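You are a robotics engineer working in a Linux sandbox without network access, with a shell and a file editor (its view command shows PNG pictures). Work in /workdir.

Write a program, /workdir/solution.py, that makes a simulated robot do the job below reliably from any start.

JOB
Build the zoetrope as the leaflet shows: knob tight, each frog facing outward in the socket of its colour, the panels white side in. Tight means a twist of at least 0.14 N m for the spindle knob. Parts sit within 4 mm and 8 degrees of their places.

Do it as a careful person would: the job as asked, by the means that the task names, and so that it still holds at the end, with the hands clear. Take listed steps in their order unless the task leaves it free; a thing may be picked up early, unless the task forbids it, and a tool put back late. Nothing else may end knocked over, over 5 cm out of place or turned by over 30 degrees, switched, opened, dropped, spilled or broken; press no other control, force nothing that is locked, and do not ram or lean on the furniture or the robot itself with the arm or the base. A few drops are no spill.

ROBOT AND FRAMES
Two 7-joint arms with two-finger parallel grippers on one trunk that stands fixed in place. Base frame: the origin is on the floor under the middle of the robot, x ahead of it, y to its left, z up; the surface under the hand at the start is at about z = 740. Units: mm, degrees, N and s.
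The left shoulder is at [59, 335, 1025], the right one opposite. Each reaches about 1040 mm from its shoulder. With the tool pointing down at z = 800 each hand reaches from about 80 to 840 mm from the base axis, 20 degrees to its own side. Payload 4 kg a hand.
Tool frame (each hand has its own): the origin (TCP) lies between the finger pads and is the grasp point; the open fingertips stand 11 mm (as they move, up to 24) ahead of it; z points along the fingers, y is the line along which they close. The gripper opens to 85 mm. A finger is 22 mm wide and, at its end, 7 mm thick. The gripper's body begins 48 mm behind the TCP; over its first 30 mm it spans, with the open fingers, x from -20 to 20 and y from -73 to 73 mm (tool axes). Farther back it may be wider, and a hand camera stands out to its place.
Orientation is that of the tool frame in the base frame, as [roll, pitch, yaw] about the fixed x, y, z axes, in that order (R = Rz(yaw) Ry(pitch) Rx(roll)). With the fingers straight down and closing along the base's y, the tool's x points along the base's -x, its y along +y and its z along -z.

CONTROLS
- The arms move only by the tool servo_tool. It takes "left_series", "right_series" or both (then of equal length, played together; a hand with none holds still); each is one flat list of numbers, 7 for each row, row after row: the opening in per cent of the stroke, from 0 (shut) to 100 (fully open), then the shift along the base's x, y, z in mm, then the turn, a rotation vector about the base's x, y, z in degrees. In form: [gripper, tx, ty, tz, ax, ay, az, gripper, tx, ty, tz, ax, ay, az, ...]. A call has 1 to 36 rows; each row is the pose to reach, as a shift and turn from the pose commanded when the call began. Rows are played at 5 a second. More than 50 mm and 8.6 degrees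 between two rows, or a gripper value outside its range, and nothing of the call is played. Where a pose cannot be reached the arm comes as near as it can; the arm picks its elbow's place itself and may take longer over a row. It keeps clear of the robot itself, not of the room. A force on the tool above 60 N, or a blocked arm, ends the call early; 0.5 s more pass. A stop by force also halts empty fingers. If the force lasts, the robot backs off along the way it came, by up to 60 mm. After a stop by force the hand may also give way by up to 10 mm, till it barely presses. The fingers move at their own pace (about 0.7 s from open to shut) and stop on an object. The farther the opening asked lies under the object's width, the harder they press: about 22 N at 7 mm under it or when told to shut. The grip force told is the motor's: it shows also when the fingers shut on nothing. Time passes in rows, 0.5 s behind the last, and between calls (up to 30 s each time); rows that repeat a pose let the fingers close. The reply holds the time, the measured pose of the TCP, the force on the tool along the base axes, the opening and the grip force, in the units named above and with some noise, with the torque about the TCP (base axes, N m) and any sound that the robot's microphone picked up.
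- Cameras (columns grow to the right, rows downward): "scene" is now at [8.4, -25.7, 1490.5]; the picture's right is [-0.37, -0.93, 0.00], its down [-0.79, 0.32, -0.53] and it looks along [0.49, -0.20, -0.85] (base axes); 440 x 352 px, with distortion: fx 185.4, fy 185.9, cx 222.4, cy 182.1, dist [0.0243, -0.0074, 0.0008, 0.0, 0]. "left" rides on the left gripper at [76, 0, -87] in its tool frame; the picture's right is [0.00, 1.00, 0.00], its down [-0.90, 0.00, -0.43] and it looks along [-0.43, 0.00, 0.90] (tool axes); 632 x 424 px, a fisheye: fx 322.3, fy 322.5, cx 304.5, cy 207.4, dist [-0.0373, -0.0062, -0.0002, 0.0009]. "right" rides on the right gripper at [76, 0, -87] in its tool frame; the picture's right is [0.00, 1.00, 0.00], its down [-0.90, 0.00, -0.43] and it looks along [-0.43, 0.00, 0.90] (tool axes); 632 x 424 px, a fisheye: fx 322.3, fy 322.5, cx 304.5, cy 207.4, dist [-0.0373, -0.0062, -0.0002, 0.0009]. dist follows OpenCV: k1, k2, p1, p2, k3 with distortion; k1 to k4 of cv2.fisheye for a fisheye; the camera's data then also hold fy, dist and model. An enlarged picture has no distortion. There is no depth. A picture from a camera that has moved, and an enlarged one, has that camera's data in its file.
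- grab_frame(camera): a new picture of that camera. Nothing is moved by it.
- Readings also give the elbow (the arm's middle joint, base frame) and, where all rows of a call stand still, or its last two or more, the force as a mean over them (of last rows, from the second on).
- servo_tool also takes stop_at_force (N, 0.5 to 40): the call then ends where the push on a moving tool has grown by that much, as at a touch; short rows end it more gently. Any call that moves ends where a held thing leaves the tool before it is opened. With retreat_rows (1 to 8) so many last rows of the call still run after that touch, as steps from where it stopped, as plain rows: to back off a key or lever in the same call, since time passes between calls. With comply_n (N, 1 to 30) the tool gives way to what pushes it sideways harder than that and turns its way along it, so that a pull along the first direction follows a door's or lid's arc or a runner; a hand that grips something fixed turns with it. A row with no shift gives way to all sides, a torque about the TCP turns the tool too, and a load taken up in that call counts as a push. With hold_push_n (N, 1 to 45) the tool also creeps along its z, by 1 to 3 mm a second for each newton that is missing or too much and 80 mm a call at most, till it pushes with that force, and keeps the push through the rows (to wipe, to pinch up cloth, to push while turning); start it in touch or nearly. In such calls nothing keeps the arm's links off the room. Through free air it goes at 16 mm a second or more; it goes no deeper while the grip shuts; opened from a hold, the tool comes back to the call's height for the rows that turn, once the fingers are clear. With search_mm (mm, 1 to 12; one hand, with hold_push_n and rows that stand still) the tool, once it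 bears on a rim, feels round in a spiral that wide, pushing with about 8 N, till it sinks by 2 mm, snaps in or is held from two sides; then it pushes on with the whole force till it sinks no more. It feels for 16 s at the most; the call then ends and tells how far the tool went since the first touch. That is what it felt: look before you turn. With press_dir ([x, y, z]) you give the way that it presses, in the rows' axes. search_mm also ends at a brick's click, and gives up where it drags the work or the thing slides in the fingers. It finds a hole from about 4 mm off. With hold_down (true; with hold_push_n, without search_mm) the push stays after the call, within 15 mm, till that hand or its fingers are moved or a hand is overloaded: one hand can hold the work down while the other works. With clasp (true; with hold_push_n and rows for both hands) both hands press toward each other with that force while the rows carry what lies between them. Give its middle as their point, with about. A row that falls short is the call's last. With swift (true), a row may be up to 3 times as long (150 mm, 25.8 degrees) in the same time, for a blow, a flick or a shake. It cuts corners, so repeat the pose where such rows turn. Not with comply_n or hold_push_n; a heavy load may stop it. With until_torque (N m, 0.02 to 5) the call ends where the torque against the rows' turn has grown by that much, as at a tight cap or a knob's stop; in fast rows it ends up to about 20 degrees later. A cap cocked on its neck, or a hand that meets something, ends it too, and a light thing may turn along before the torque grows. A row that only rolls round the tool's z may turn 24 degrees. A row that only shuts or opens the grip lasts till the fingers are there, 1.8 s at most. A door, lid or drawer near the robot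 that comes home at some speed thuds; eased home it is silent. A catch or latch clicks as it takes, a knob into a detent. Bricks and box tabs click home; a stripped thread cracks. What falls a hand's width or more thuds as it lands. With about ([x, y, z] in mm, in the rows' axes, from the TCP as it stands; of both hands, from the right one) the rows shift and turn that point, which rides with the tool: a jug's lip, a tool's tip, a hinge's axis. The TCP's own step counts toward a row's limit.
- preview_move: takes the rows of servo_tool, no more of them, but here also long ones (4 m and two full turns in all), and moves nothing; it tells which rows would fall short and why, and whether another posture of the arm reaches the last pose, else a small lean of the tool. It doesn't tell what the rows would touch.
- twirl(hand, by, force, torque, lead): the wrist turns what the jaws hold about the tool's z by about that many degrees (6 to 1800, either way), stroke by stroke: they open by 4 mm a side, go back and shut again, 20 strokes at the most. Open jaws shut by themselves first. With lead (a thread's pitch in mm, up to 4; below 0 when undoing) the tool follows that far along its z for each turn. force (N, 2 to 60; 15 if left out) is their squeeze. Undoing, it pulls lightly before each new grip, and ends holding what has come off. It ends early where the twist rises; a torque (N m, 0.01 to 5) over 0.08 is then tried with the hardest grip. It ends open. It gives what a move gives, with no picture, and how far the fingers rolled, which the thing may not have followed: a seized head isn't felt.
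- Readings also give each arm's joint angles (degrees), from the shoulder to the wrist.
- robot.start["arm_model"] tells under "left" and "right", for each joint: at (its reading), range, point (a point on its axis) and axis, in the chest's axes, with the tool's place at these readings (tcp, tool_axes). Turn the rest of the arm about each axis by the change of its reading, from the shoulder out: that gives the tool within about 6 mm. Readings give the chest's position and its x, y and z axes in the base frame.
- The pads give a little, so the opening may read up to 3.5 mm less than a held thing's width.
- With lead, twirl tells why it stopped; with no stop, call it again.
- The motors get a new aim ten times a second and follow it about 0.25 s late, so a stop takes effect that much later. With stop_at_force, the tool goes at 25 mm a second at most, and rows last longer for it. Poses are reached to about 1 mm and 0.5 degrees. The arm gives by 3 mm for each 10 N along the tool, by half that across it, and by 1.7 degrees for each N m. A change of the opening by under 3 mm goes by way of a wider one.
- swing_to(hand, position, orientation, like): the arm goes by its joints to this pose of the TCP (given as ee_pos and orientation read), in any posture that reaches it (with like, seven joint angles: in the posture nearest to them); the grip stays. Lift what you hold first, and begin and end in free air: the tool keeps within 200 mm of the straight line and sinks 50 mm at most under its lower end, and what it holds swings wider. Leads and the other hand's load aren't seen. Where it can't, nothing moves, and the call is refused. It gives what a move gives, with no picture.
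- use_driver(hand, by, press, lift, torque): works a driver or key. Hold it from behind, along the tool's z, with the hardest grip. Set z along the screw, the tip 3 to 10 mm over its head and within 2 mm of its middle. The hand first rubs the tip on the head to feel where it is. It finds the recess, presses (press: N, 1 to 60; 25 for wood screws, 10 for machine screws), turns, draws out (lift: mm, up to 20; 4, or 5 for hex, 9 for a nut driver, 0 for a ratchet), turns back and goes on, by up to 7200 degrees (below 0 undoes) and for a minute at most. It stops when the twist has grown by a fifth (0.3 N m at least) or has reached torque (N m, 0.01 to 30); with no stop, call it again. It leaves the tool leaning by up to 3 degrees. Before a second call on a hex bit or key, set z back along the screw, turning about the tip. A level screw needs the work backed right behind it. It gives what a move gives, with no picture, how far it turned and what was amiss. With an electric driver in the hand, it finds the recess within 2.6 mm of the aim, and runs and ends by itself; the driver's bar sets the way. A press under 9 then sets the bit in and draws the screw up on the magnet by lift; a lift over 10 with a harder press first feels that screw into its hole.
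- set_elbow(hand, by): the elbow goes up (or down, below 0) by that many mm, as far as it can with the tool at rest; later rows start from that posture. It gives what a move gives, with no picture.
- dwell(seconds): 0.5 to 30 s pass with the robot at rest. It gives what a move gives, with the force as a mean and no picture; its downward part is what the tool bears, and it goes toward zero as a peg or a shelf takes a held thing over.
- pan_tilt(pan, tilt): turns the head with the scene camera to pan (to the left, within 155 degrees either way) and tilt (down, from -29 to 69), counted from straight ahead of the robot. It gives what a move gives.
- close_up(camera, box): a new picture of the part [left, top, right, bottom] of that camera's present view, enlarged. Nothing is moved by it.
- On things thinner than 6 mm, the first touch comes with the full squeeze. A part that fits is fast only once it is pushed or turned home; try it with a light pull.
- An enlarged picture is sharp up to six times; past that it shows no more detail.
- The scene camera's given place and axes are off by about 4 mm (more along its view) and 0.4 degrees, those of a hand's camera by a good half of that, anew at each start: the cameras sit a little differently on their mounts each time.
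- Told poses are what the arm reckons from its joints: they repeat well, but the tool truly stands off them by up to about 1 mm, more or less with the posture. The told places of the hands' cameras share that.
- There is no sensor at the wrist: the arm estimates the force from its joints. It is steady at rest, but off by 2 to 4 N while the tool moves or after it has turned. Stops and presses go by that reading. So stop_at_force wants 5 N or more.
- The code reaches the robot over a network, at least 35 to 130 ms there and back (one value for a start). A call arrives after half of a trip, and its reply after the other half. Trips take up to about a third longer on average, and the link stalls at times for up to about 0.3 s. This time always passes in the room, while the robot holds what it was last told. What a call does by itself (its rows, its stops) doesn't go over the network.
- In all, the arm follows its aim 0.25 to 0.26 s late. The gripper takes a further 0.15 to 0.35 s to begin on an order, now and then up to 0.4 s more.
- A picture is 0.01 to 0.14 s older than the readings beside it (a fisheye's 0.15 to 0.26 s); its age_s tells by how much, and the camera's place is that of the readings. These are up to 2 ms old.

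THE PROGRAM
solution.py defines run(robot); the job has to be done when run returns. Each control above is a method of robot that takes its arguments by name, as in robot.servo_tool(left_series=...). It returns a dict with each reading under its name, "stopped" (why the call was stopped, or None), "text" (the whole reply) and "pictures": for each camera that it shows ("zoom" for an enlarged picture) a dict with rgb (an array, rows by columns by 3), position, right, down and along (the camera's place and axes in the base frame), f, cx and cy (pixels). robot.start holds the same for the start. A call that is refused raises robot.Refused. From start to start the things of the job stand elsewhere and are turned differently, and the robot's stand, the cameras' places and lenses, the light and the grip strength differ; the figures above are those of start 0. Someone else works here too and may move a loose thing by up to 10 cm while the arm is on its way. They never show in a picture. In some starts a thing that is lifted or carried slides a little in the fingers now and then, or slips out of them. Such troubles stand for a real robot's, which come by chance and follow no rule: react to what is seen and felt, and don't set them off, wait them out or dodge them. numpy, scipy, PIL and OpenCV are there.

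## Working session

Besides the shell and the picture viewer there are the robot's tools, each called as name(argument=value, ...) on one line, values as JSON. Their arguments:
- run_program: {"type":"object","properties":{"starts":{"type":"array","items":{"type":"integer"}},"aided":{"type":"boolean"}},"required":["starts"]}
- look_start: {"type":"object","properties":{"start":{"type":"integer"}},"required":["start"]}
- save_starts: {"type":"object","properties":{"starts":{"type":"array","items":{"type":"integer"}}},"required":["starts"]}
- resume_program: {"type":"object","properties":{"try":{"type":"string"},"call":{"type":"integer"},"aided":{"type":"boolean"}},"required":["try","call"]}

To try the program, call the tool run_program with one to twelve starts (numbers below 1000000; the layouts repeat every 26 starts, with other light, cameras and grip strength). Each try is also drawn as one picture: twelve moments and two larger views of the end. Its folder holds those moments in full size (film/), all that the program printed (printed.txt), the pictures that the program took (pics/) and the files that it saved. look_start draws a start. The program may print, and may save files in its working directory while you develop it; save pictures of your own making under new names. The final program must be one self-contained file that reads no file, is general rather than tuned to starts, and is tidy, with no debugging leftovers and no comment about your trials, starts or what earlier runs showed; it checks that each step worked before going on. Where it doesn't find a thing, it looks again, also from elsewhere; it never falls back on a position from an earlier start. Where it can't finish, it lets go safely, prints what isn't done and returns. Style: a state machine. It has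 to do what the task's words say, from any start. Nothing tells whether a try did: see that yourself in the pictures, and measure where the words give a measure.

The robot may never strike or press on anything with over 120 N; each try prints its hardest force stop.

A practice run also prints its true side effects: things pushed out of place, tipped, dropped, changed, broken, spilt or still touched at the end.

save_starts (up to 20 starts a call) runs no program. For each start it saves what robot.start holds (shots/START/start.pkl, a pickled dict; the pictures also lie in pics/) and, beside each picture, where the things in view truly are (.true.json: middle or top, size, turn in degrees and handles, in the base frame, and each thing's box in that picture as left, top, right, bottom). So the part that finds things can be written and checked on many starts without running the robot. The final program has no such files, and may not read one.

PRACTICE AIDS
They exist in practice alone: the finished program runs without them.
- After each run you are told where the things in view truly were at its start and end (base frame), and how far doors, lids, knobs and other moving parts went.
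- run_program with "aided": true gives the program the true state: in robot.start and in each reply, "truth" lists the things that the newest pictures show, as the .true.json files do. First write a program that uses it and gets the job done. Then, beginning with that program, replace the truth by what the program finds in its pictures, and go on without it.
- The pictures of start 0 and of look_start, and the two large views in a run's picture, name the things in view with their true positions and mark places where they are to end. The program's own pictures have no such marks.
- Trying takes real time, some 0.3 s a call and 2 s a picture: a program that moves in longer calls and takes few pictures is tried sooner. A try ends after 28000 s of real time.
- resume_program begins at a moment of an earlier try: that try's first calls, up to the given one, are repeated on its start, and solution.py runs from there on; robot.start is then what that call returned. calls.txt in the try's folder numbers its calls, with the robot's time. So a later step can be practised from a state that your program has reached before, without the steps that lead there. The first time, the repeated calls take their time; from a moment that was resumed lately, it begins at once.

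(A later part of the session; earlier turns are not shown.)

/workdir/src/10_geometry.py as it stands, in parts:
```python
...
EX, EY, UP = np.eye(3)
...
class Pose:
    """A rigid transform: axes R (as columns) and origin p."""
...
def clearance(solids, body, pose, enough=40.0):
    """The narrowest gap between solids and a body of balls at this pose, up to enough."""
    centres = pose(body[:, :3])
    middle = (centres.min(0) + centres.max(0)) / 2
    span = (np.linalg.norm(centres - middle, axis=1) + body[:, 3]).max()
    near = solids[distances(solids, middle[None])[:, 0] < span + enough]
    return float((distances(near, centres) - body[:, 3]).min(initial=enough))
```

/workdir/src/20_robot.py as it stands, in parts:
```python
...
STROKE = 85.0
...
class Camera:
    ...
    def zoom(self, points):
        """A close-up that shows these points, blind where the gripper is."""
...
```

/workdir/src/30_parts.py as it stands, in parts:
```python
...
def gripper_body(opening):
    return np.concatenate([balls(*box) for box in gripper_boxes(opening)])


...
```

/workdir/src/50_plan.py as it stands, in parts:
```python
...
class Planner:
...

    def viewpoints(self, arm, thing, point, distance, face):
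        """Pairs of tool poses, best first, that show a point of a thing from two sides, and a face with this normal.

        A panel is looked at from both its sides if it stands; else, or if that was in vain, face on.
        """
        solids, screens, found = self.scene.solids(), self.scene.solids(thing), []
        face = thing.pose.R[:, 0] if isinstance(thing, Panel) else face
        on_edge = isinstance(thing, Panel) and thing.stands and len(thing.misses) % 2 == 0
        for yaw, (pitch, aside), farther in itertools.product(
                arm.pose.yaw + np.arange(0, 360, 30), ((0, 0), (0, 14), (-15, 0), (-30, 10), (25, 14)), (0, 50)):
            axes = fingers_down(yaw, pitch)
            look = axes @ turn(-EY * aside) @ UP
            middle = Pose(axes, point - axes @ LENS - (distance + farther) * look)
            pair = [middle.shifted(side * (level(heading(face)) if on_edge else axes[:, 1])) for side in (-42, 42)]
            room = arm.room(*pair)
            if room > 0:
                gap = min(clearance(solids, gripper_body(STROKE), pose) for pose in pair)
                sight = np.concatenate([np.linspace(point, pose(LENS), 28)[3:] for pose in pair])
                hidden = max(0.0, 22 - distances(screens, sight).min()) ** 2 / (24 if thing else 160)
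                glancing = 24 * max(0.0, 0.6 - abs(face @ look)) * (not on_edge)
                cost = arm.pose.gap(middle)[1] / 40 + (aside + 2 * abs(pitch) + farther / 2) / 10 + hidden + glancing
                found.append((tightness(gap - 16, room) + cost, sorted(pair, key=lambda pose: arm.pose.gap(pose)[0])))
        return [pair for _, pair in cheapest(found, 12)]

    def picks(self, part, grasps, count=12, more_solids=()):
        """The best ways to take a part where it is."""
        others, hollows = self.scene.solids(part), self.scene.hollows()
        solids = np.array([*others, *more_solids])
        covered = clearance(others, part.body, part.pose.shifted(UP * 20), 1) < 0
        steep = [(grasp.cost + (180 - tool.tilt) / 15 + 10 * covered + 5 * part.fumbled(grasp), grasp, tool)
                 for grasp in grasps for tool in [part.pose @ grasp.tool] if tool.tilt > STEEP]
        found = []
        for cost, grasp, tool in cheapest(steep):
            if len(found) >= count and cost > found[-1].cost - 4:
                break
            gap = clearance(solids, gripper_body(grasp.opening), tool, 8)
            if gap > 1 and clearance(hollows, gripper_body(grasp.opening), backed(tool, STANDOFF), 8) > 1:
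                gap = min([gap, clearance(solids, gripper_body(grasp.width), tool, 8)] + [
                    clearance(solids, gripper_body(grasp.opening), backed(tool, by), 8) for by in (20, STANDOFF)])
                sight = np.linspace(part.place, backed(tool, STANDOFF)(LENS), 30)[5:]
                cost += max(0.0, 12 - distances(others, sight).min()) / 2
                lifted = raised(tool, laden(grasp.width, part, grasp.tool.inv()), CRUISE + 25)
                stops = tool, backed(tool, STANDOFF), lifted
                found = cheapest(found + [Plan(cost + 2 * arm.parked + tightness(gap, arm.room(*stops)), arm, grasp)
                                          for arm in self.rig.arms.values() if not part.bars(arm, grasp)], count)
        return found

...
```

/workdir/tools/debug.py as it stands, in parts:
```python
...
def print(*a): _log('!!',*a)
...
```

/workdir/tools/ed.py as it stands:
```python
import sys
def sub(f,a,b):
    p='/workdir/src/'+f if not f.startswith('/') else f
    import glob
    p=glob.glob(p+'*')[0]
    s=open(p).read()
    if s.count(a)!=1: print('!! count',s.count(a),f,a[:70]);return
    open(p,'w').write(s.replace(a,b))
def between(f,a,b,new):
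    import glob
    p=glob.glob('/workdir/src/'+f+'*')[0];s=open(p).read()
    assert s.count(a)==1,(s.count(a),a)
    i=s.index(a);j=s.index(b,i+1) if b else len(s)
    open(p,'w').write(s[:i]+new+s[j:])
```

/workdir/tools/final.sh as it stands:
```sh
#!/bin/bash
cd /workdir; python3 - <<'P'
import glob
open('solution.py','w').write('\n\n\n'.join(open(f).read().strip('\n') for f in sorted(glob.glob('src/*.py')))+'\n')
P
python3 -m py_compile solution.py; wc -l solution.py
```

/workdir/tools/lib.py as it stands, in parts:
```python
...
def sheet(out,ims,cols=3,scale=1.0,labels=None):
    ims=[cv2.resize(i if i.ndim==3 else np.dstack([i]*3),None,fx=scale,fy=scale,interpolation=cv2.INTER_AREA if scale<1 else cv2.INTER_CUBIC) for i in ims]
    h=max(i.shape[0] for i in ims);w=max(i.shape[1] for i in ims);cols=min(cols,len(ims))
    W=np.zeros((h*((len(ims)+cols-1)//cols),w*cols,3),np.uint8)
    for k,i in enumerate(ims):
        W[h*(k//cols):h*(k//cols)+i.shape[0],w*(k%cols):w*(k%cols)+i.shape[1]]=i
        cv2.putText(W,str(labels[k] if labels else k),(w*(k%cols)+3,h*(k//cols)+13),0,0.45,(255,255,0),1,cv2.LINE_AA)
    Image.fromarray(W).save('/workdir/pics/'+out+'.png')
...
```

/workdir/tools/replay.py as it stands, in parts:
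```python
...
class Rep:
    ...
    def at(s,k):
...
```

```bash
cd /workdir/tools; cat > /tmp/e.py <<'E'
from ed import *
sub('50','''                gap = min(clearance(solids, gripper_body(STROKE), pose) for pose in pair)
''','''                sweep = [Pose(axes, place) for place in np.linspace(pair[0].p, pair[1].p, 6)]
                gap = min(clearance(solids, gripper_body(round(arm.width)), pose, 24) for pose in sweep)
''')
E
cp ../src/50_plan.py /tmp/50_old.py; PYTHONPATH=$PYTHONPATH:. python3 /tmp/e.py; grep -n "def clearance" -A10 ../src/10*.py
cat > /tmp/l.py <<'E'
from replay import *
import lib,io,re,textwrap
lib._LOG=io.StringIO()
src=open('/tmp/50_old.py').read();i=src.index('    def viewpoints');j=src.index('    def picks')
ns=dict(lib.__dict__);exec(textwrap.dedent(src[i:j]),ns);old=ns['viewpoints']
n=same=0;T=[0,0]
for d in sorted(glob.glob('/workdir/runs/030_*'))[::2]+glob.glob('/workdir/runs/035_*')+glob.glob('/workdir/runs/030_start14[19]'):
    R=Rep(int(d.split('/')[-1][:3]),int(d.split('start')[1]))
    for k,(name,_,sn) in enumerate(R.snaps):
        if name=='LOCATE':
            b,st=R.at(k);p=b.part;a=(b.arm,p,p.place,200+p.size/2,UP)
            t=time.time();o=old(b.planner,*a);t1=time.time();w=b.planner.viewpoints(*a);T[0]+=t1-t;T[1]+=time.time()-t1;n+=1
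            s=bool(o and w and o[0][0].gap(w[0][0])[0]<1);same+=s
            if not s or len(w)<12: print(d[-12:],k,p.name,len(o),len(w),round(b.arm.width),o and o[0][0].p.round(),w and w[0][0].p.round())
print(n,same,T)
E
PYTHONPATH=$PYTHONPATH:. timeout 400 python3 /tmp/l.py
```

```text
463:def clearance(solids, body, pose, enough=40.0):
464-    """The narrowest gap between solids and a body of balls at this pose, up to enough."""
465-    centres = pose(body[:, :3])
466-    middle = (centres.min(0) + centres.max(0)) / 2
467-    span = (np.linalg.norm(centres - middle, axis=1) + body[:, 3]).max()
468-    near = solids[distances(solids, middle[None])[:, 0] < span + enough]
469-    return float((distances(near, centres) - body[:, 3]).min(initial=enough))
030_start142 98 green frog 12 12 38 [635.  38. 886.] [636.  -7. 886.]
030_start142 158 panel 1 12 12 13 [541.  11. 917.] [534.  44. 965.]
030_start142 163 panel 1 12 12 13 [622.  32. 918.] [619.  44. 967.]
030_start142 168 panel 1 12 12 13 [540.  10. 918.] [537.  22. 967.]
030_start142 173 panel 1 12 12 13 [622.  33. 918.] [619.  44. 967.]
030_start142 178 panel 1 12 12 13 [540.  10. 918.] [537.  22. 967.]
030_start142 183 panel 1 12 12 13 [622.  33. 918.] [618.  44. 967.]
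030_start142 188 panel 1 12 12 13 [541.  10. 918.] [538.  22. 967.]
030_start142 193 panel 1 12 12 13 [622.  32. 918.] [619.  44. 967.]
030_start142 198 panel 1 12 12 13 [541.  11. 918.] [537.  22. 967.]
030_start142 203 panel 1 12 12 13 [622.  32. 918.] [619.  44. 967.]
030_start142 208 panel 1 12 12 13 [541.  10. 918.] [537.  22. 967.]
030_start142 233 panel 2 12 12 0 [542.  69. 911.] [518. 152. 911.]
030_start146 37 knob 12 12 46 [480.  64. 893.] [448.  95. 893.]
030_start146 40 knob 12 12 46 [424.  81. 893.] [398.  37. 886.]
030_start146 192 panel 4 12 12 0 [360. -39. 905.] [359. -84. 905.]
030_start148 107 blue frog 12 12 42 [430. 239. 887.] [449. 188. 880.]
240 223 [29.606613397598267, 42.119255781173706]
```

```bash
cd /workdir; tools/final.sh; awk 'length>120' solution.py; python3 -m pyflakes solution.py 2>&1 | head; diff backup/solution_036.py solution.py; cp solution.py backup/solution_039.py; cp -r src backup/src_039; md5sum solution.py
```

```text
2956 solution.py
python3.13: No module named pyflakes
905c905
<     grasps that failed, and barred the arms that found no way to it.
---
>     grasps that failed, and barred the plans for which the arm found no way.
954a955,959
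>     def bars(self, arm, grasp):
>         """Whether an arm has found no way to a grasp that is turned like this one, or to many others."""
>         failed = [plan.grasp.tool for plan in self.barred if plan.arm is arm]
>         return len(failed) >= 32 or any(grasp.tool.gap(tool)[1] < 10 for tool in failed)
> 
2033c2038,2039
<                 gap = min(clearance(solids, gripper_body(STROKE), pose) for pose in pair)
---
>                 sweep = [Pose(axes, place) for place in np.linspace(pair[0].p, pair[1].p, 6)]
>                 gap = min(clearance(solids, gripper_body(round(arm.width)), pose, 24) for pose in sweep)
2061c2067
<                                           for arm in self.rig.arms.values() if arm not in part.barred], count)
---
>                                           for arm in self.rig.arms.values() if not part.bars(arm, grasp)], count)
2481,2482c2487,2488
<     def over_seat(self, height):
<         """The tool pose that holds the part so high above the point where it enters its seat."""
---
>     def over_seat(self, height, sidestep=0.0):
>         """The tool pose that holds the part so high above, and so far beside, the point where it enters its seat."""
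2484c2490
<         return seat.shifted(UP * (self.part.travel + height)) @ self.held.inv()
---
>         return seat.shifted(UP * (self.part.travel + height) + sidestep * seat.R[:, 0]) @ self.held.inv()
2710c2716
<             part.barred += (arm,)
---
>             part.barred += tuple(own)
2799,2800c2805
<         beside = part.sidestep * seat.R[:, 0]
<         above = self.over_seat(CRUISE - seat.p[2] - part.travel).shifted(beside)
---
>         above = self.over_seat(CRUISE - seat.p[2] - part.travel, part.sidestep)
2814c2819
<             arm.move(self.over_seat(height).shifted(beside * (height > 10)), 10)
---
>             arm.move(self.over_seat(height, part.sidestep * (height > 10)), 10)
2818,2819c2823,2827
<         """Lowers the part into its seat. If it catches, it is lifted and tried a little to each side."""
<         arm, part = self.arm, self.part
---
>         """Lowers the part into its seat. If it catches, it is lifted and tried a little to each side.
> 
>         A panel that does not go in that way is shown to the other hand next.
>         """
>         arm, part, is_panel = self.arm, self.part, isinstance(self.part, Panel)
2823c2831
<             if height < slack:
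---
>             if (abs(height) if is_panel else height) < slack:
2826a2835,2838
>             if is_panel and self.has_slid(max(0.0, height) + 8):
>                 shift = np.zeros(3)
>         if is_panel:
>             self.plans = [self.plans[0]._replace(way=Way.HANDED)]
2828a2841,2850
>     def has_slid(self, height):
>         """Measures a panel so high up beside its slot, where its corners show; tells whether it has slid."""
>         arm, before = self.arm, self.held
>         arm.feel(self.over_seat(height), 20)
>         arm.move(self.over_seat(height, self.part.sidestep), 10)
>         self.look_at_platter(arm)
>         self.look_at_load()
>         arm.move(self.over_seat(height), 10)
>         return before.gap(self.held)[0] > 2
> 
2840c2862
<         if heights[-1] > slack or isinstance(part, Frog):
---
>         if isinstance(part, Frog) or (heights[-1] > slack and not isinstance(part, Panel)):
02497cdab7dabaafc2a1cddb877155ba  solution.py
```

run_program(starts=[194,202,173,174,175,177,178,179,180,181,182,183])

```text
start 194: the program ran to its end; ended at 1406 s after 752 calls; force stops 0; side effects: none; picture: runs/039_start194/film.png
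truly, at the start (base frame, mm): zoetrope foot middle [585.0, -85.0, 781.0], turned -106.0 degrees; zoetrope platter middle [532.0, -429.0, 771.0], turned 59.0 degrees; hopping frog middle [735.0, 364.0, 761.0], turned 32.0 degrees; drum panel middle [422.0, 310.0, 801.0], turned -90.0 degrees; hopping frog middle [449.0, 403.0, 767.0], turned 60.0 degrees; drum panel middle [460.0, 310.0, 801.0], turned -90.0 degrees; hopping frog middle [431.0, 50.0, 773.0], turned -96.0 degrees; drum panel middle [498.0, 310.0, 801.0], turned -90.0 degrees; hopping frog middle [731.0, 273.0, 777.0], turned -116.0 degrees; drum panel middle [536.0, 310.0, 801.0], turned -90.0 degrees; hopping frog middle [546.0, 80.0, 779.0], turned -174.0 degrees; drum panel middle [574.0, 310.0, 801.0], turned -90.0 degrees; hopping frog middle [560.0, 407.0, 776.0], turned 125.0 degrees; drum panel middle [612.0, 310.0, 801.0], turned -90.0 degrees; hopping frog middle [726.0, 183.0, 770.0], turned 99.0 degrees; drum panel middle [650.0, 310.0, 801.0], turned -90.0 degrees
truly, at the end (base frame, mm): zoetrope foot middle [585.0, -85.0, 781.0], turned -106.0 degrees; zoetrope platter middle [585.0, -85.0, 792.0], turned -96.0 degrees; hopping frog middle [520.0, -78.0, 799.0], turned -97.0 degrees; drum panel middle [574.0, -190.0, 828.0], turned -6.0 degrees; hopping frog middle [534.0, -127.0, 805.0], turned -51.0 degrees; drum panel middle [503.0, -152.0, 828.0], turned -51.0 degrees; hopping frog middle [579.0, -151.0, 811.0], turned -6.0 degrees; drum panel middle [652.0, -167.0, 828.0], turned 39.0 degrees; hopping frog middle [627.0, -137.0, 815.0], turned 39.0 degrees; drum panel middle [480.0, -74.0, 828.0], turned -96.0 degrees; hopping frog middle [651.0, -92.0, 817.0], turned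 84.0 degrees; drum panel middle [667.0, -18.0, 828.0], turned 129.0 degrees; hopping frog middle [636.0, -44.0, 814.0], turned 129.0 degrees; drum panel middle [596.0, 20.0, 828.0], turned 174.0 degrees; hopping frog middle [592.0, -20.0, 808.0], turned 175.0 degrees; drum panel middle [518.0, -3.0, 828.0], turned -141.0 degrees
survey: the rack was not found
survey: the rack was not found
locate: the teal frog is not where it was
release: the panel 7 is not seen in its seat
The zoetrope is built.

start 202: the program ran to its end; ended at 1357 s after 696 calls; force stops 0; side effects: none; picture: runs/039_start202/film.png
truly, at the start (base frame, mm): zoetrope foot middle [428.0, -110.0, 781.0], turned -113.0 degrees; zoetrope platter middle [375.0, -506.0, 771.0], turned -162.0 degrees; hopping frog middle [211.0, 313.0, 761.0], turned -15.0 degrees; drum panel middle [251.0, 297.0, 801.0], turned -89.0 degrees; hopping frog middle [221.0, -62.0, 767.0], turned -74.0 degrees; drum panel middle [289.0, 298.0, 801.0], turned -89.0 degrees; hopping frog middle [386.0, 94.0, 784.0], turned -128.0 degrees; drum panel middle [327.0, 298.0, 801.0], turned -89.0 degrees; hopping frog middle [258.0, 3.0, 777.0], turned 146.0 degrees; drum panel middle [365.0, 299.0, 801.0], turned -89.0 degrees; hopping frog middle [601.0, 299.0, 779.0], turned 27.0 degrees; drum panel middle [403.0, 299.0, 801.0], turned -89.0 degrees; hopping frog middle [436.0, 176.0, 787.0], turned -14.0 degrees; drum panel middle [441.0, 300.0, 801.0], turned -89.0 degrees; hopping frog middle [249.0, 177.0, 781.0], turned 71.0 degrees; drum panel middle [479.0, 300.0, 801.0], turned -89.0 degrees
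truly, at the end (base frame, mm): zoetrope foot middle [428.0, -110.0, 781.0], turned -113.0 degrees; zoetrope platter middle [428.0, -110.0, 792.0], turned -161.0 degrees; hopping frog middle [406.0, -48.0, 799.0], turned -161.0 degrees; drum panel middle [393.0, -10.0, 828.0], turned -161.0 degrees; hopping frog middle [368.0, -81.0, 805.0], turned -116.0 degrees; drum panel middle [523.0, -156.0, 828.0], turned 64.0 degrees; hopping frog middle [365.0, -132.0, 811.0], turned -71.0 degrees; drum panel middle [463.0, -212.0, 828.0], turned 19.0 degrees; hopping frog middle [399.0, -170.0, 815.0], turned -27.0 degrees; drum panel middle [474.0, -15.0, 828.0], turned 154.0 degrees; hopping frog middle [450.0, -173.0, 817.0], turned 19.0 degrees; drum panel middle [333.0, -64.0, 828.0], turned -116.0 degrees; hopping frog middle [487.0, -139.0, 814.0], turned 64.0 degrees; drum panel middle [328.0, -145.0, 828.0], turned -71.0 degrees; hopping frog middle [489.0, -89.0, 808.0], turned 108.0 degrees; drum panel middle [382.0, -206.0, 828.0], turned -26.0 degrees
locate: the pink frog is not where it was
The zoetrope is built.

start 173: the program ran to its end; ended at 1879 s after 959 calls; force stops 0; side effects: none; picture: runs/039_start173/film.png
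truly, at the start (base frame, mm): zoetrope foot middle [367.0, -98.0, 781.0], turned -178.0 degrees; zoetrope platter middle [434.0, -348.0, 771.0], turned 176.0 degrees; hopping frog middle [626.0, 186.0, 761.0], turned -40.0 degrees; drum panel middle [322.0, 310.0, 801.0], turned -90.0 degrees; hopping frog middle [465.0, 181.0, 778.0], turned 176.0 degrees; drum panel middle [360.0, 310.0, 801.0], turned -90.0 degrees; hopping frog middle [319.0, 217.0, 784.0], turned 42.0 degrees; drum panel middle [398.0, 310.0, 801.0], turned -90.0 degrees; hopping frog middle [532.0, 73.0, 777.0], turned -78.0 degrees; drum panel middle [436.0, 310.0, 801.0], turned -90.0 degrees; hopping frog middle [274.0, 122.0, 779.0], turned 120.0 degrees; drum panel middle [474.0, 310.0, 801.0], turned -90.0 degrees; hopping frog middle [654.0, 339.0, 776.0], turned 111.0 degrees; drum panel middle [512.0, 310.0, 801.0], turned -90.0 degrees; hopping frog middle [448.0, 56.0, 770.0], turned 51.0 degrees; drum panel middle [550.0, 310.0, 801.0], turned -90.0 degrees
truly, at the end (base frame, mm): zoetrope foot middle [367.0, -98.0, 781.0], turned -178.0 degrees; zoetrope platter middle [367.0, -98.0, 792.0], turned 176.0 degrees; hopping frog middle [371.0, -32.0, 799.0], turned 176.0 degrees; drum panel middle [287.0, -169.0, 828.0], turned -49.0 degrees; hopping frog middle [323.0, -48.0, 805.0], turned -138.0 degrees; drum panel middle [261.0, -91.0, 828.0], turned -94.0 degrees; hopping frog middle [301.0, -94.0, 811.0], turned -94.0 degrees; drum panel middle [447.0, -28.0, 828.0], turned 131.0 degrees; hopping frog middle [317.0, -142.0, 815.0], turned -49.0 degrees; drum panel middle [473.0, -105.0, 828.0], turned 86.0 degrees; hopping frog middle [363.0, -164.0, 817.0], turned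 -3.0 degrees; drum panel middle [374.0, 8.0, 828.0], turned 176.0 degrees; hopping frog middle [410.0, -147.0, 814.0], turned 41.0 degrees; drum panel middle [297.0, -18.0, 828.0], turned -139.0 degrees; hopping frog middle [432.0, -102.0, 808.0], turned 86.0 degrees; drum panel middle [360.0, -204.0, 828.0], turned -4.0 degrees
insert: the purple frog has turned in the fingers
insert: the purple frog has turned in the fingers
insert: the purple frog has turned in the fingers
carry: the left arm stopped in row 17 (left hand): the held thing left the tool; the commanded pose is now the measured one
locate: the blue frog is not where it was
carry: the left arm stopped in row 8 (left hand): the held thing left the tool; the commanded pose is now the measured one
take_over: the panel 5 is not where it was
offer: the panel 5 was not made out in the hand
pick: the right arm fell short by 3 mm and 0 degrees
locate: the panel 5 is not where it was
The zoetrope is built.

start 174: the program ran to its end; ended at 1377 s after 716 calls; force stops 0; side effects: none; picture: runs/039_start174/film.png
truly, at the start (base frame, mm): zoetrope foot middle [500.0, -118.0, 781.0], turned -13.0 degrees; zoetrope platter middle [432.0, -441.0, 771.0], turned -155.0 degrees; hopping frog middle [328.0, -4.0, 761.0], turned -26.0 degrees; drum panel middle [370.0, 317.0, 801.0], turned -90.0 degrees; hopping frog middle [613.0, 26.0, 767.0], turned 74.0 degrees; drum panel middle [408.0, 317.0, 801.0], turned -90.0 degrees; hopping frog middle [671.0, 184.0, 773.0], turned -65.0 degrees; drum panel middle [446.0, 317.0, 801.0], turned -90.0 degrees; hopping frog middle [338.0, 116.0, 777.0], turned 54.0 degrees; drum panel middle [484.0, 317.0, 801.0], turned -90.0 degrees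; hopping frog middle [349.0, 392.0, 779.0], turned 142.0 degrees; drum panel middle [522.0, 317.0, 801.0], turned -90.0 degrees; hopping frog middle [549.0, -7.0, 761.0], turned 73.0 degrees; drum panel middle [560.0, 317.0, 801.0], turned -90.0 degrees; hopping frog middle [646.0, -65.0, 770.0], turned -56.0 degrees; drum panel middle [598.0, 317.0, 801.0], turned -90.0 degrees
truly, at the end (base frame, mm): zoetrope foot middle [500.0, -118.0, 781.0], turned -13.0 degrees; zoetrope platter middle [500.0, -118.0, 792.0], turned -151.0 degrees; hopping frog middle [468.0, -61.0, 799.0], turned -151.0 degrees; drum panel middle [551.0, -210.0, 828.0], turned 29.0 degrees; hopping frog middle [436.0, -100.0, 805.0], turned -105.0 degrees; drum panel middle [602.0, -146.0, 828.0], turned 74.0 degrees; hopping frog middle [442.0, -151.0, 811.0], turned -62.0 degrees; drum panel middle [592.0, -66.0, 828.0], turned 119.0 degrees; hopping frog middle [482.0, -182.0, 815.0], turned -16.0 degrees; drum panel middle [471.0, -220.0, 828.0], turned -16.0 degrees; hopping frog middle [532.0, -176.0, 817.0], turned 29.0 degrees; drum panel middle [448.0, -26.0, 828.0], turned -151.0 degrees; hopping frog middle [563.0, -135.0, 814.0], turned 74.0 degrees; drum panel middle [398.0, -89.0, 828.0], turned -106.0 degrees; hopping frog middle [557.0, -86.0, 808.0], turned 119.0 degrees; drum panel middle [407.0, -170.0, 828.0], turned -61.0 degrees
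The zoetrope is built.

start 175: the program ran to its end; ended at 1367 s after 700 calls; force stops 0; side effects: none; picture: runs/039_start175/film.png
truly, at the start (base frame, mm): zoetrope foot middle [470.0, -88.0, 781.0], turned 180.0 degrees; zoetrope platter middle [461.0, -513.0, 771.0], turned -92.0 degrees; hopping frog middle [358.0, 57.0, 761.0], turned -93.0 degrees; drum panel middle [305.0, 325.0, 801.0], turned -88.0 degrees; hopping frog middle [290.0, 224.0, 778.0], turned 17.0 degrees; drum panel middle [343.0, 326.0, 801.0], turned -88.0 degrees; hopping frog middle [467.0, 402.0, 773.0], turned -84.0 degrees; drum panel middle [381.0, 327.0, 801.0], turned -88.0 degrees; hopping frog middle [454.0, 54.0, 777.0], turned -114.0 degrees; drum panel middle [419.0, 329.0, 801.0], turned -88.0 degrees; hopping frog middle [298.0, -155.0, 779.0], turned -75.0 degrees; drum panel middle [457.0, 330.0, 801.0], turned -88.0 degrees; hopping frog middle [503.0, 114.0, 787.0], turned -31.0 degrees; drum panel middle [495.0, 332.0, 801.0], turned -88.0 degrees; hopping frog middle [302.0, 47.0, 770.0], turned 167.0 degrees; drum panel middle [533.0, 333.0, 801.0], turned -88.0 degrees
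truly, at the end (base frame, mm): zoetrope foot middle [470.0, -88.0, 781.0], turned 180.0 degrees; zoetrope platter middle [470.0, -88.0, 792.0], turned -81.0 degrees; hopping frog middle [405.0, -98.0, 799.0], turned -81.0 degrees; drum panel middle [556.0, -150.0, 828.0], turned 54.0 degrees; hopping frog middle [431.0, -142.0, 805.0], turned -36.0 degrees; drum panel middle [486.0, -193.0, 828.0], turned 9.0 degrees; hopping frog middle [480.0, -154.0, 811.0], turned 9.0 degrees; drum panel middle [575.0, -71.0, 828.0], turned 99.0 degrees; hopping frog middle [524.0, -127.0, 815.0], turned 54.0 degrees; drum panel middle [532.0, -2.0, 828.0], turned 144.0 degrees; hopping frog middle [535.0, -78.0, 817.0], turned 99.0 degrees; drum panel middle [365.0, -104.0, 828.0], turned -81.0 degrees; hopping frog middle [508.0, -35.0, 814.0], turned 144.0 degrees; drum panel middle [407.0, -173.0, 828.0], turned -36.0 degrees; hopping frog middle [460.0, -23.0, 808.0], turned -171.0 degrees; drum panel middle [453.0, 17.0, 828.0], turned -171.0 degrees
locate: the orange frog is not where it was
locate: the teal frog is not where it was
The zoetrope is built.

start 177: the program ran to its end; ended at 1752 s after 859 calls; force stops 0; side effects: none; picture: runs/039_start177/film.png
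truly, at the start (base frame, mm): zoetrope foot middle [445.0, -146.0, 781.0], turned 163.0 degrees; zoetrope platter middle [373.0, -499.0, 771.0], turned -157.0 degrees; hopping frog middle [225.0, 53.0, 761.0], turned 54.0 degrees; drum panel middle [272.0, 260.0, 801.0], turned -90.0 degrees; hopping frog middle [520.0, 5.0, 767.0], turned 101.0 degrees; drum panel middle [310.0, 260.0, 801.0], turned -90.0 degrees; hopping frog middle [618.0, 292.0, 773.0], turned -17.0 degrees; drum panel middle [348.0, 260.0, 801.0], turned -90.0 degrees; hopping frog middle [259.0, 177.0, 788.0], turned -104.0 degrees; drum panel middle [386.0, 260.0, 801.0], turned -90.0 degrees; hopping frog middle [294.0, -177.0, 779.0], turned -38.0 degrees; drum panel middle [424.0, 260.0, 801.0], turned -90.0 degrees; hopping frog middle [287.0, 13.0, 776.0], turned -117.0 degrees; drum panel middle [462.0, 260.0, 801.0], turned -90.0 degrees; hopping frog middle [433.0, 12.0, 770.0], turned 131.0 degrees; drum panel middle [500.0, 260.0, 801.0], turned -90.0 degrees
truly, at the end (base frame, mm): zoetrope foot middle [445.0, -146.0, 781.0], turned 163.0 degrees; zoetrope platter middle [445.0, -146.0, 792.0], turned -87.0 degrees; hopping frog middle [379.0, -150.0, 799.0], turned -88.0 degrees; drum panel middle [524.0, -217.0, 828.0], turned 48.0 degrees; hopping frog middle [400.0, -196.0, 805.0], turned -42.0 degrees; drum panel middle [374.0, -225.0, 828.0], turned -42.0 degrees; hopping frog middle [448.0, -213.0, 811.0], turned 4.0 degrees; drum panel middle [339.0, -152.0, 828.0], turned -87.0 degrees; hopping frog middle [494.0, -191.0, 815.0], turned 48.0 degrees; drum panel middle [550.0, -140.0, 828.0], turned 93.0 degrees; hopping frog middle [511.0, -143.0, 817.0], turned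 93.0 degrees; drum panel middle [438.0, -41.0, 828.0], turned -177.0 degrees; hopping frog middle [488.0, -98.0, 814.0], turned 138.0 degrees; drum panel middle [366.0, -76.0, 828.0], turned -132.0 degrees; hopping frog middle [441.0, -82.0, 808.0], turned -177.0 degrees; drum panel middle [515.0, -67.0, 828.0], turned 138.0 degrees
locate: the purple frog is not where it was
carry: the platter's place is not clear
locate: the teal frog is not where it was
carry: the platter's place is not clear
locate: the teal frog is not where it was
locate: the green frog is not where it was
carry: the left arm stopped in row 1 (left hand): the held thing left the tool; the commanded pose is now the measured one
carry: the left arm stopped in row 7 (left hand): the held thing left the tool; the commanded pose is now the measured one
The zoetrope is built.

start 178: the program ran to its end; ended at 1312 s after 673 calls; force stops 0; side effects: none; picture: runs/039_start178/film.png
truly, at the start (base frame, mm): zoetrope foot middle [553.0, -114.0, 781.0], turned -88.0 degrees; zoetrope platter middle [427.0, -450.0, 771.0], turned 115.0 degrees; hopping frog middle [341.0, 145.0, 761.0], turned -40.0 degrees; drum panel middle [372.0, 310.0, 801.0], turned -90.0 degrees; hopping frog middle [652.0, 28.0, 767.0], turned -167.0 degrees; drum panel middle [410.0, 310.0, 801.0], turned -90.0 degrees; hopping frog middle [727.0, 201.0, 773.0], turned 105.0 degrees; drum panel middle [448.0, 310.0, 801.0], turned -90.0 degrees; hopping frog middle [594.0, 100.0, 788.0], turned -35.0 degrees; drum panel middle [486.0, 310.0, 801.0], turned -90.0 degrees; hopping frog middle [403.0, 43.0, 779.0], turned -89.0 degrees; drum panel middle [524.0, 310.0, 801.0], turned -90.0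 degrees; hopping frog middle [723.0, 337.0, 776.0], turned 91.0 degrees; drum panel middle [562.0, 310.0, 801.0], turned -90.0 degrees; hopping frog middle [327.0, 328.0, 770.0], turned -62.0 degrees; drum panel middle [600.0, 310.0, 801.0], turned -90.0 degrees
truly, at the end (base frame, mm): zoetrope foot middle [553.0, -114.0, 781.0], turned -88.0 degrees; zoetrope platter middle [553.0, -114.0, 792.0], turned -18.0 degrees; hopping frog middle [533.0, -177.0, 799.0], turned -18.0 degrees; drum panel middle [452.0, -82.0, 828.0], turned -107.0 degrees; hopping frog middle [584.0, -173.0, 805.0], turned 28.0 degrees; drum panel middle [459.0, -162.0, 828.0], turned -63.0 degrees; hopping frog middle [617.0, -134.0, 811.0], turned 72.0 degrees; drum panel middle [505.0, -20.0, 828.0], turned -152.0 degrees; hopping frog middle [612.0, -83.0, 815.0], turned 118.0 degrees; drum panel middle [521.0, -215.0, 828.0], turned -18.0 degrees; hopping frog middle [573.0, -51.0, 817.0], turned 162.0 degrees; drum panel middle [602.0, -208.0, 828.0], turned 27.0 degrees; hopping frog middle [523.0, -56.0, 814.0], turned -153.0 degrees; drum panel middle [585.0, -13.0, 828.0], turned 163.0 degrees; hopping frog middle [491.0, -94.0, 808.0], turned -107.0 degrees; drum panel middle [647.0, -65.0, 828.0], turned 117.0 degrees
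The zoetrope is built.

start 179: the program ran to its end; ended at 1479 s after 786 calls; force stops 0; side effects: none; picture: runs/039_start179/film.png
truly, at the start (base frame, mm): zoetrope foot middle [402.0, -151.0, 781.0], turned -1.0 degrees; zoetrope platter middle [437.0, -527.0, 771.0], turned -88.0 degrees; hopping frog middle [416.0, -5.0, 761.0], turned 175.0 degrees; drum panel middle [276.0, 275.0, 801.0], turned -90.0 degrees; hopping frog middle [255.0, 83.0, 778.0], turned 69.0 degrees; drum panel middle [314.0, 275.0, 801.0], turned -90.0 degrees; hopping frog middle [374.0, -57.0, 758.0], turned -105.0 degrees; drum panel middle [352.0, 275.0, 801.0], turned -90.0 degrees; hopping frog middle [612.0, 293.0, 777.0], turned -175.0 degrees; drum panel middle [390.0, 275.0, 801.0], turned -90.0 degrees; hopping frog middle [277.0, -130.0, 779.0], turned 70.0 degrees; drum panel middle [428.0, 275.0, 801.0], turned -90.0 degrees; hopping frog middle [616.0, 164.0, 776.0], turned -148.0 degrees; drum panel middle [466.0, 275.0, 801.0], turned -90.0 degrees; hopping frog middle [413.0, 348.0, 770.0], turned 151.0 degrees; drum panel middle [504.0, 275.0, 801.0], turned -90.0 degrees
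truly, at the end (base frame, mm): zoetrope foot middle [402.0, -151.0, 781.0], turned -1.0 degrees; zoetrope platter middle [402.0, -151.0, 792.0], turned -87.0 degrees; hopping frog middle [336.0, -154.0, 799.0], turned -87.0 degrees; drum panel middle [330.0, -229.0, 828.0], turned -42.0 degrees; hopping frog middle [357.0, -200.0, 805.0], turned -43.0 degrees; drum panel middle [296.0, -155.0, 828.0], turned -87.0 degrees; hopping frog middle [405.0, -217.0, 811.0], turned 2.0 degrees; drum panel middle [406.0, -255.0, 828.0], turned 3.0 degrees; hopping frog middle [451.0, -195.0, 815.0], turned 47.0 degrees; drum panel middle [480.0, -222.0, 828.0], turned 48.0 degrees; hopping frog middle [468.0, -148.0, 817.0], turned 94.0 degrees; drum panel middle [508.0, -146.0, 828.0], turned 93.0 degrees; hopping frog middle [446.0, -102.0, 814.0], turned 138.0 degrees; drum panel middle [473.0, -72.0, 828.0], turned 138.0 degrees; hopping frog middle [399.0, -86.0, 808.0], turned -177.0 degrees; drum panel middle [324.0, -79.0, 828.0], turned -132.0 degrees
set_aside: the right arm stopped in row 10 (right hand): the held thing left the tool; the commanded pose is now the measured one
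The zoetrope is built.

start 180: the program ran to its end; ended at 1766 s after 838 calls; force stops 0; side effects: none; picture: runs/039_start180/film.png
truly, at the start (base frame, mm): zoetrope foot middle [515.0, -255.0, 781.0], turned -94.0 degrees; zoetrope platter middle [395.0, -567.0, 771.0], turned 120.0 degrees; hopping frog middle [548.0, -88.0, 761.0], turned -2.0 degrees; drum panel middle [322.0, 160.0, 801.0], turned -90.0 degrees; hopping frog middle [330.0, -223.0, 756.0], turned -169.0 degrees; drum panel middle [360.0, 160.0, 801.0], turned -90.0 degrees; hopping frog middle [661.0, 125.0, 773.0], turned -54.0 degrees; drum panel middle [398.0, 160.0, 801.0], turned -90.0 degrees; hopping frog middle [348.0, -301.0, 758.0], turned 0.0 degrees; drum panel middle [436.0, 160.0, 801.0], turned -90.0 degrees; hopping frog middle [327.0, -348.0, 752.0], turned -169.0 degrees; drum panel middle [474.0, 160.0, 801.0], turned -90.0 degrees; hopping frog middle [317.0, 256.0, 776.0], turned -98.0 degrees; drum panel middle [512.0, 160.0, 801.0], turned -90.0 degrees; hopping frog middle [334.0, -183.0, 753.0], turned 144.0 degrees; drum panel middle [550.0, 160.0, 801.0], turned -90.0 degrees
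truly, at the end (base frame, mm): zoetrope foot middle [515.0, -255.0, 781.0], turned -94.0 degrees; zoetrope platter middle [515.0, -254.0, 792.0], turned 54.0 degrees; hopping frog middle [568.0, -293.0, 799.0], turned 54.0 degrees; drum panel middle [429.0, -192.0, 828.0], turned -126.0 degrees; hopping frog middle [580.0, -244.0, 805.0], turned 99.0 degrees; drum panel middle [498.0, -150.0, 828.0], turned -171.0 degrees; hopping frog middle [554.0, -200.0, 811.0], turned 143.0 degrees; drum panel middle [577.0, -169.0, 828.0], turned 144.0 degrees; hopping frog middle [504.0, -189.0, 815.0], turned -170.0 degrees; drum panel middle [619.0, -237.0, 828.0], turned 99.0 degrees; hopping frog middle [461.0, -216.0, 817.0], turned -126.0 degrees; drum panel middle [600.0, -316.0, 828.0], turned 54.0 degrees; hopping frog middle [450.0, -265.0, 814.0], turned -81.0 degrees; drum panel middle [410.0, -271.0, 828.0], turned -81.0 degrees; hopping frog middle [477.0, -307.0, 808.0], turned -36.0 degrees; drum panel middle [452.0, -340.0, 828.0], turned -36.0 degrees
pick: the fingers shut to 0 mm, which is not the green frog
pick: the fingers shut to 0 mm, which is not the green frog
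locate: the blue frog is not where it was
locate: the green frog is not where it was
The zoetrope is built.

start 181: the program ran to its end; ended at 1195 s after 635 calls; force stops 0; side effects: none; picture: runs/039_start181/film.png
truly, at the start (base frame, mm): zoetrope foot middle [438.0, -50.0, 781.0], turned 8.0 degrees; zoetrope platter middle [554.0, -458.0, 771.0], turned -4.0 degrees; hopping frog middle [521.0, 141.0, 772.0], turned -14.0 degrees; drum panel middle [372.0, 360.0, 801.0], turned -90.0 degrees; hopping frog middle [379.0, 440.0, 767.0], turned -6.0 degrees; drum panel middle [410.0, 360.0, 801.0], turned -90.0 degrees; hopping frog middle [330.0, 120.0, 773.0], turned 25.0 degrees; drum panel middle [448.0, 360.0, 801.0], turned -90.0 degrees; hopping frog middle [690.0, 280.0, 777.0], turned 75.0 degrees; drum panel middle [486.0, 360.0, 801.0], turned -90.0 degrees; hopping frog middle [629.0, -67.0, 779.0], turned 31.0 degrees; drum panel middle [524.0, 360.0, 801.0], turned -90.0 degrees; hopping frog middle [525.0, 221.0, 787.0], turned 25.0 degrees; drum panel middle [562.0, 360.0, 801.0], turned -90.0 degrees; hopping frog middle [583.0, 102.0, 770.0], turned -137.0 degrees; drum panel middle [600.0, 360.0, 801.0], turned -90.0 degrees
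truly, at the end (base frame, mm): zoetrope foot middle [438.0, -50.0, 781.0], turned 8.0 degrees; zoetrope platter middle [437.0, -50.0, 792.0], turned -4.0 degrees; hopping frog middle [432.0, -116.0, 799.0], turned -4.0 degrees; drum panel middle [507.0, -132.0, 828.0], turned 41.0 degrees; hopping frog middle [481.0, -101.0, 805.0], turned 41.0 degrees; drum panel middle [518.0, 19.0, 828.0], turned 131.0 degrees; hopping frog middle [504.0, -55.0, 811.0], turned 86.0 degrees; drum panel middle [357.0, -119.0, 828.0], turned -49.0 degrees; hopping frog middle [488.0, -7.0, 815.0], turned 131.0 degrees; drum panel middle [332.0, -42.0, 828.0], turned -94.0 degrees; hopping frog middle [442.0, 16.0, 817.0], turned 175.0 degrees; drum panel middle [429.0, -156.0, 828.0], turned -4.0 degrees; hopping frog middle [395.0, 0.0, 814.0], turned -139.0 degrees; drum panel middle [543.0, -58.0, 828.0], turned 86.0 degrees; hopping frog middle [373.0, -45.0, 808.0], turned -94.0 degrees; drum panel middle [445.0, 56.0, 828.0], turned 176.0 degrees
The zoetrope is built.

start 182: the program ran to its end; ended at 1723 s after 889 calls; force stops 0; side effects: none; picture: runs/039_start182/film.png
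truly, at the start (base frame, mm): zoetrope foot middle [458.0, -252.0, 781.0], turned 45.0 degrees; zoetrope platter middle [600.0, -624.0, 771.0], turned -88.0 degrees; hopping frog middle [621.0, -84.0, 761.0], turned -121.0 degrees; drum panel middle [372.0, 160.0, 801.0], turned -90.0 degrees; hopping frog middle [725.0, 40.0, 767.0], turned 9.0 degrees; drum panel middle [410.0, 160.0, 801.0], turned -90.0 degrees; hopping frog middle [586.0, 240.0, 773.0], turned 55.0 degrees; drum panel middle [448.0, 160.0, 801.0], turned -90.0 degrees; hopping frog middle [607.0, 8.0, 788.0], turned -109.0 degrees; drum panel middle [486.0, 160.0, 801.0], turned -90.0 degrees; hopping frog middle [387.0, -92.0, 779.0], turned 103.0 degrees; drum panel middle [524.0, 160.0, 801.0], turned -90.0 degrees; hopping frog middle [468.0, 254.0, 776.0], turned -22.0 degrees; drum panel middle [562.0, 160.0, 801.0], turned -90.0 degrees; hopping frog middle [674.0, 119.0, 770.0], turned -30.0 degrees; drum panel middle [600.0, 160.0, 801.0], turned -90.0 degrees
truly, at the end (base frame, mm): zoetrope foot middle [458.0, -253.0, 781.0], turned 45.0 degrees; zoetrope platter middle [458.0, -252.0, 792.0], turned -166.0 degrees; hopping frog middle [442.0, -189.0, 799.0], turned -166.0 degrees; drum panel middle [548.0, -307.0, 828.0], turned 59.0 degrees; hopping frog middle [401.0, -218.0, 805.0], turned -121.0 degrees; drum panel middle [355.0, -278.0, 828.0], turned -76.0 degrees; hopping frog middle [393.0, -269.0, 811.0], turned -76.0 degrees; drum panel middle [367.0, -198.0, 828.0], turned -121.0 degrees; hopping frog middle [423.0, -309.0, 815.0], turned -31.0 degrees; drum panel middle [432.0, -150.0, 828.0], turned -166.0 degrees; hopping frog middle [474.0, -316.0, 817.0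], turned 13.0 degrees; drum panel middle [560.0, -227.0, 828.0], turned 104.0 degrees; hopping frog middle [514.0, -286.0, 814.0], turned 59.0 degrees; drum panel middle [403.0, -343.0, 828.0], turned -31.0 degrees; hopping frog middle [521.0, -237.0, 808.0], turned 103.0 degrees; drum panel middle [513.0, -162.0, 828.0], turned 149.0 degrees
insert: the platter ended 50 mm above its seat
carry: the right arm stopped in row 10 (right hand): the held thing left the tool; the commanded pose is now the measured one
locate: the teal frog is not where it was
release: the panel 6 is not seen in its seat
release: the panel 8 is not seen in its seat
The zoetrope is built.

start 183: the program ran to its end; ended at 1394 s after 707 calls; force stops 0; side effects: none; picture: runs/039_start183/film.png
truly, at the start (base frame, mm): zoetrope foot middle [573.0, -94.0, 781.0], turned 103.0 degrees; zoetrope platter middle [581.0, -414.0, 771.0], turned -92.0 degrees; hopping frog middle [649.0, 67.0, 761.0], turned -148.0 degrees; drum panel middle [422.0, 310.0, 801.0], turned -90.0 degrees; hopping frog middle [415.0, -53.0, 767.0], turned -16.0 degrees; drum panel middle [460.0, 310.0, 801.0], turned -90.0 degrees; hopping frog middle [717.0, 166.0, 773.0], turned -94.0 degrees; drum panel middle [498.0, 310.0, 801.0], turned -90.0 degrees; hopping frog middle [413.0, 181.0, 788.0], turned 71.0 degrees; drum panel middle [536.0, 310.0, 801.0], turned -90.0 degrees; hopping frog middle [552.0, 62.0, 754.0], turned -105.0 degrees; drum panel middle [574.0, 310.0, 801.0], turned -90.0 degrees; hopping frog middle [722.0, 348.0, 776.0], turned 94.0 degrees; drum panel middle [612.0, 310.0, 801.0], turned -90.0 degrees; hopping frog middle [494.0, 194.0, 781.0],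 turned -90.0 degrees; drum panel middle [650.0, 310.0, 801.0], turned -90.0 degrees
truly, at the end (base frame, mm): zoetrope foot middle [573.0, -94.0, 781.0], turned 103.0 degrees; zoetrope platter middle [573.0, -94.0, 792.0], turned 156.0 degrees; hopping frog middle [601.0, -34.0, 799.0], turned 156.0 degrees; drum panel middle [529.0, -192.0, 828.0], turned -24.0 degrees; hopping frog middle [550.0, -31.0, 805.0], turned -160.0 degrees; drum panel middle [474.0, -131.0, 828.0], turned -69.0 degrees; hopping frog middle [513.0, -66.0, 811.0], turned -114.0 degrees; drum panel middle [477.0, -50.0, 828.0], turned -114.0 degrees; hopping frog middle [511.0, -117.0, 815.0], turned -69.0 degrees; drum panel middle [611.0, -193.0, 828.0], turned 21.0 degrees; hopping frog middle [546.0, -154.0, 817.0], turned -24.0 degrees; drum panel middle [617.0, 3.0, 828.0], turned 156.0 degrees; hopping frog middle [596.0, -155.0, 814.0], turned 21.0 degrees; drum panel middle [672.0, -56.0, 828.0], turned 111.0 degrees; hopping frog middle [633.0, -120.0, 808.0], turned 66.0 degrees; drum panel middle [670.0, -137.0, 828.0], turned 66.0 degrees
pick: the red frog is not where it was
locate: the red frog is not where it was
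The zoetrope is built.
```

```bash
cd /workdir/tools; cat > /tmp/m.py <<'E'
from lib import *
S=[194,202,173,174,175,177,178,179,180,181,182,183]
for name,part in(('a',S[:6]),('b',S[6:])):
    ims=[];lb=[]
    for s in part:
        Z=sorted(glob.glob('/workdir/runs/039_start%d/pics/*zoom.png'%s),key=lambda f:int(os.path.basename(f).split('_')[0]))
        for f in Z[-2:]: ims.append(np.array(Image.open(f).convert('RGB')));lb.append(s)
    sheet(name,ims,4,.75,lb)
E
PYTHONPATH=$PYTHONPATH:. python3 /tmp/m.py
```

```text
(no output)
```

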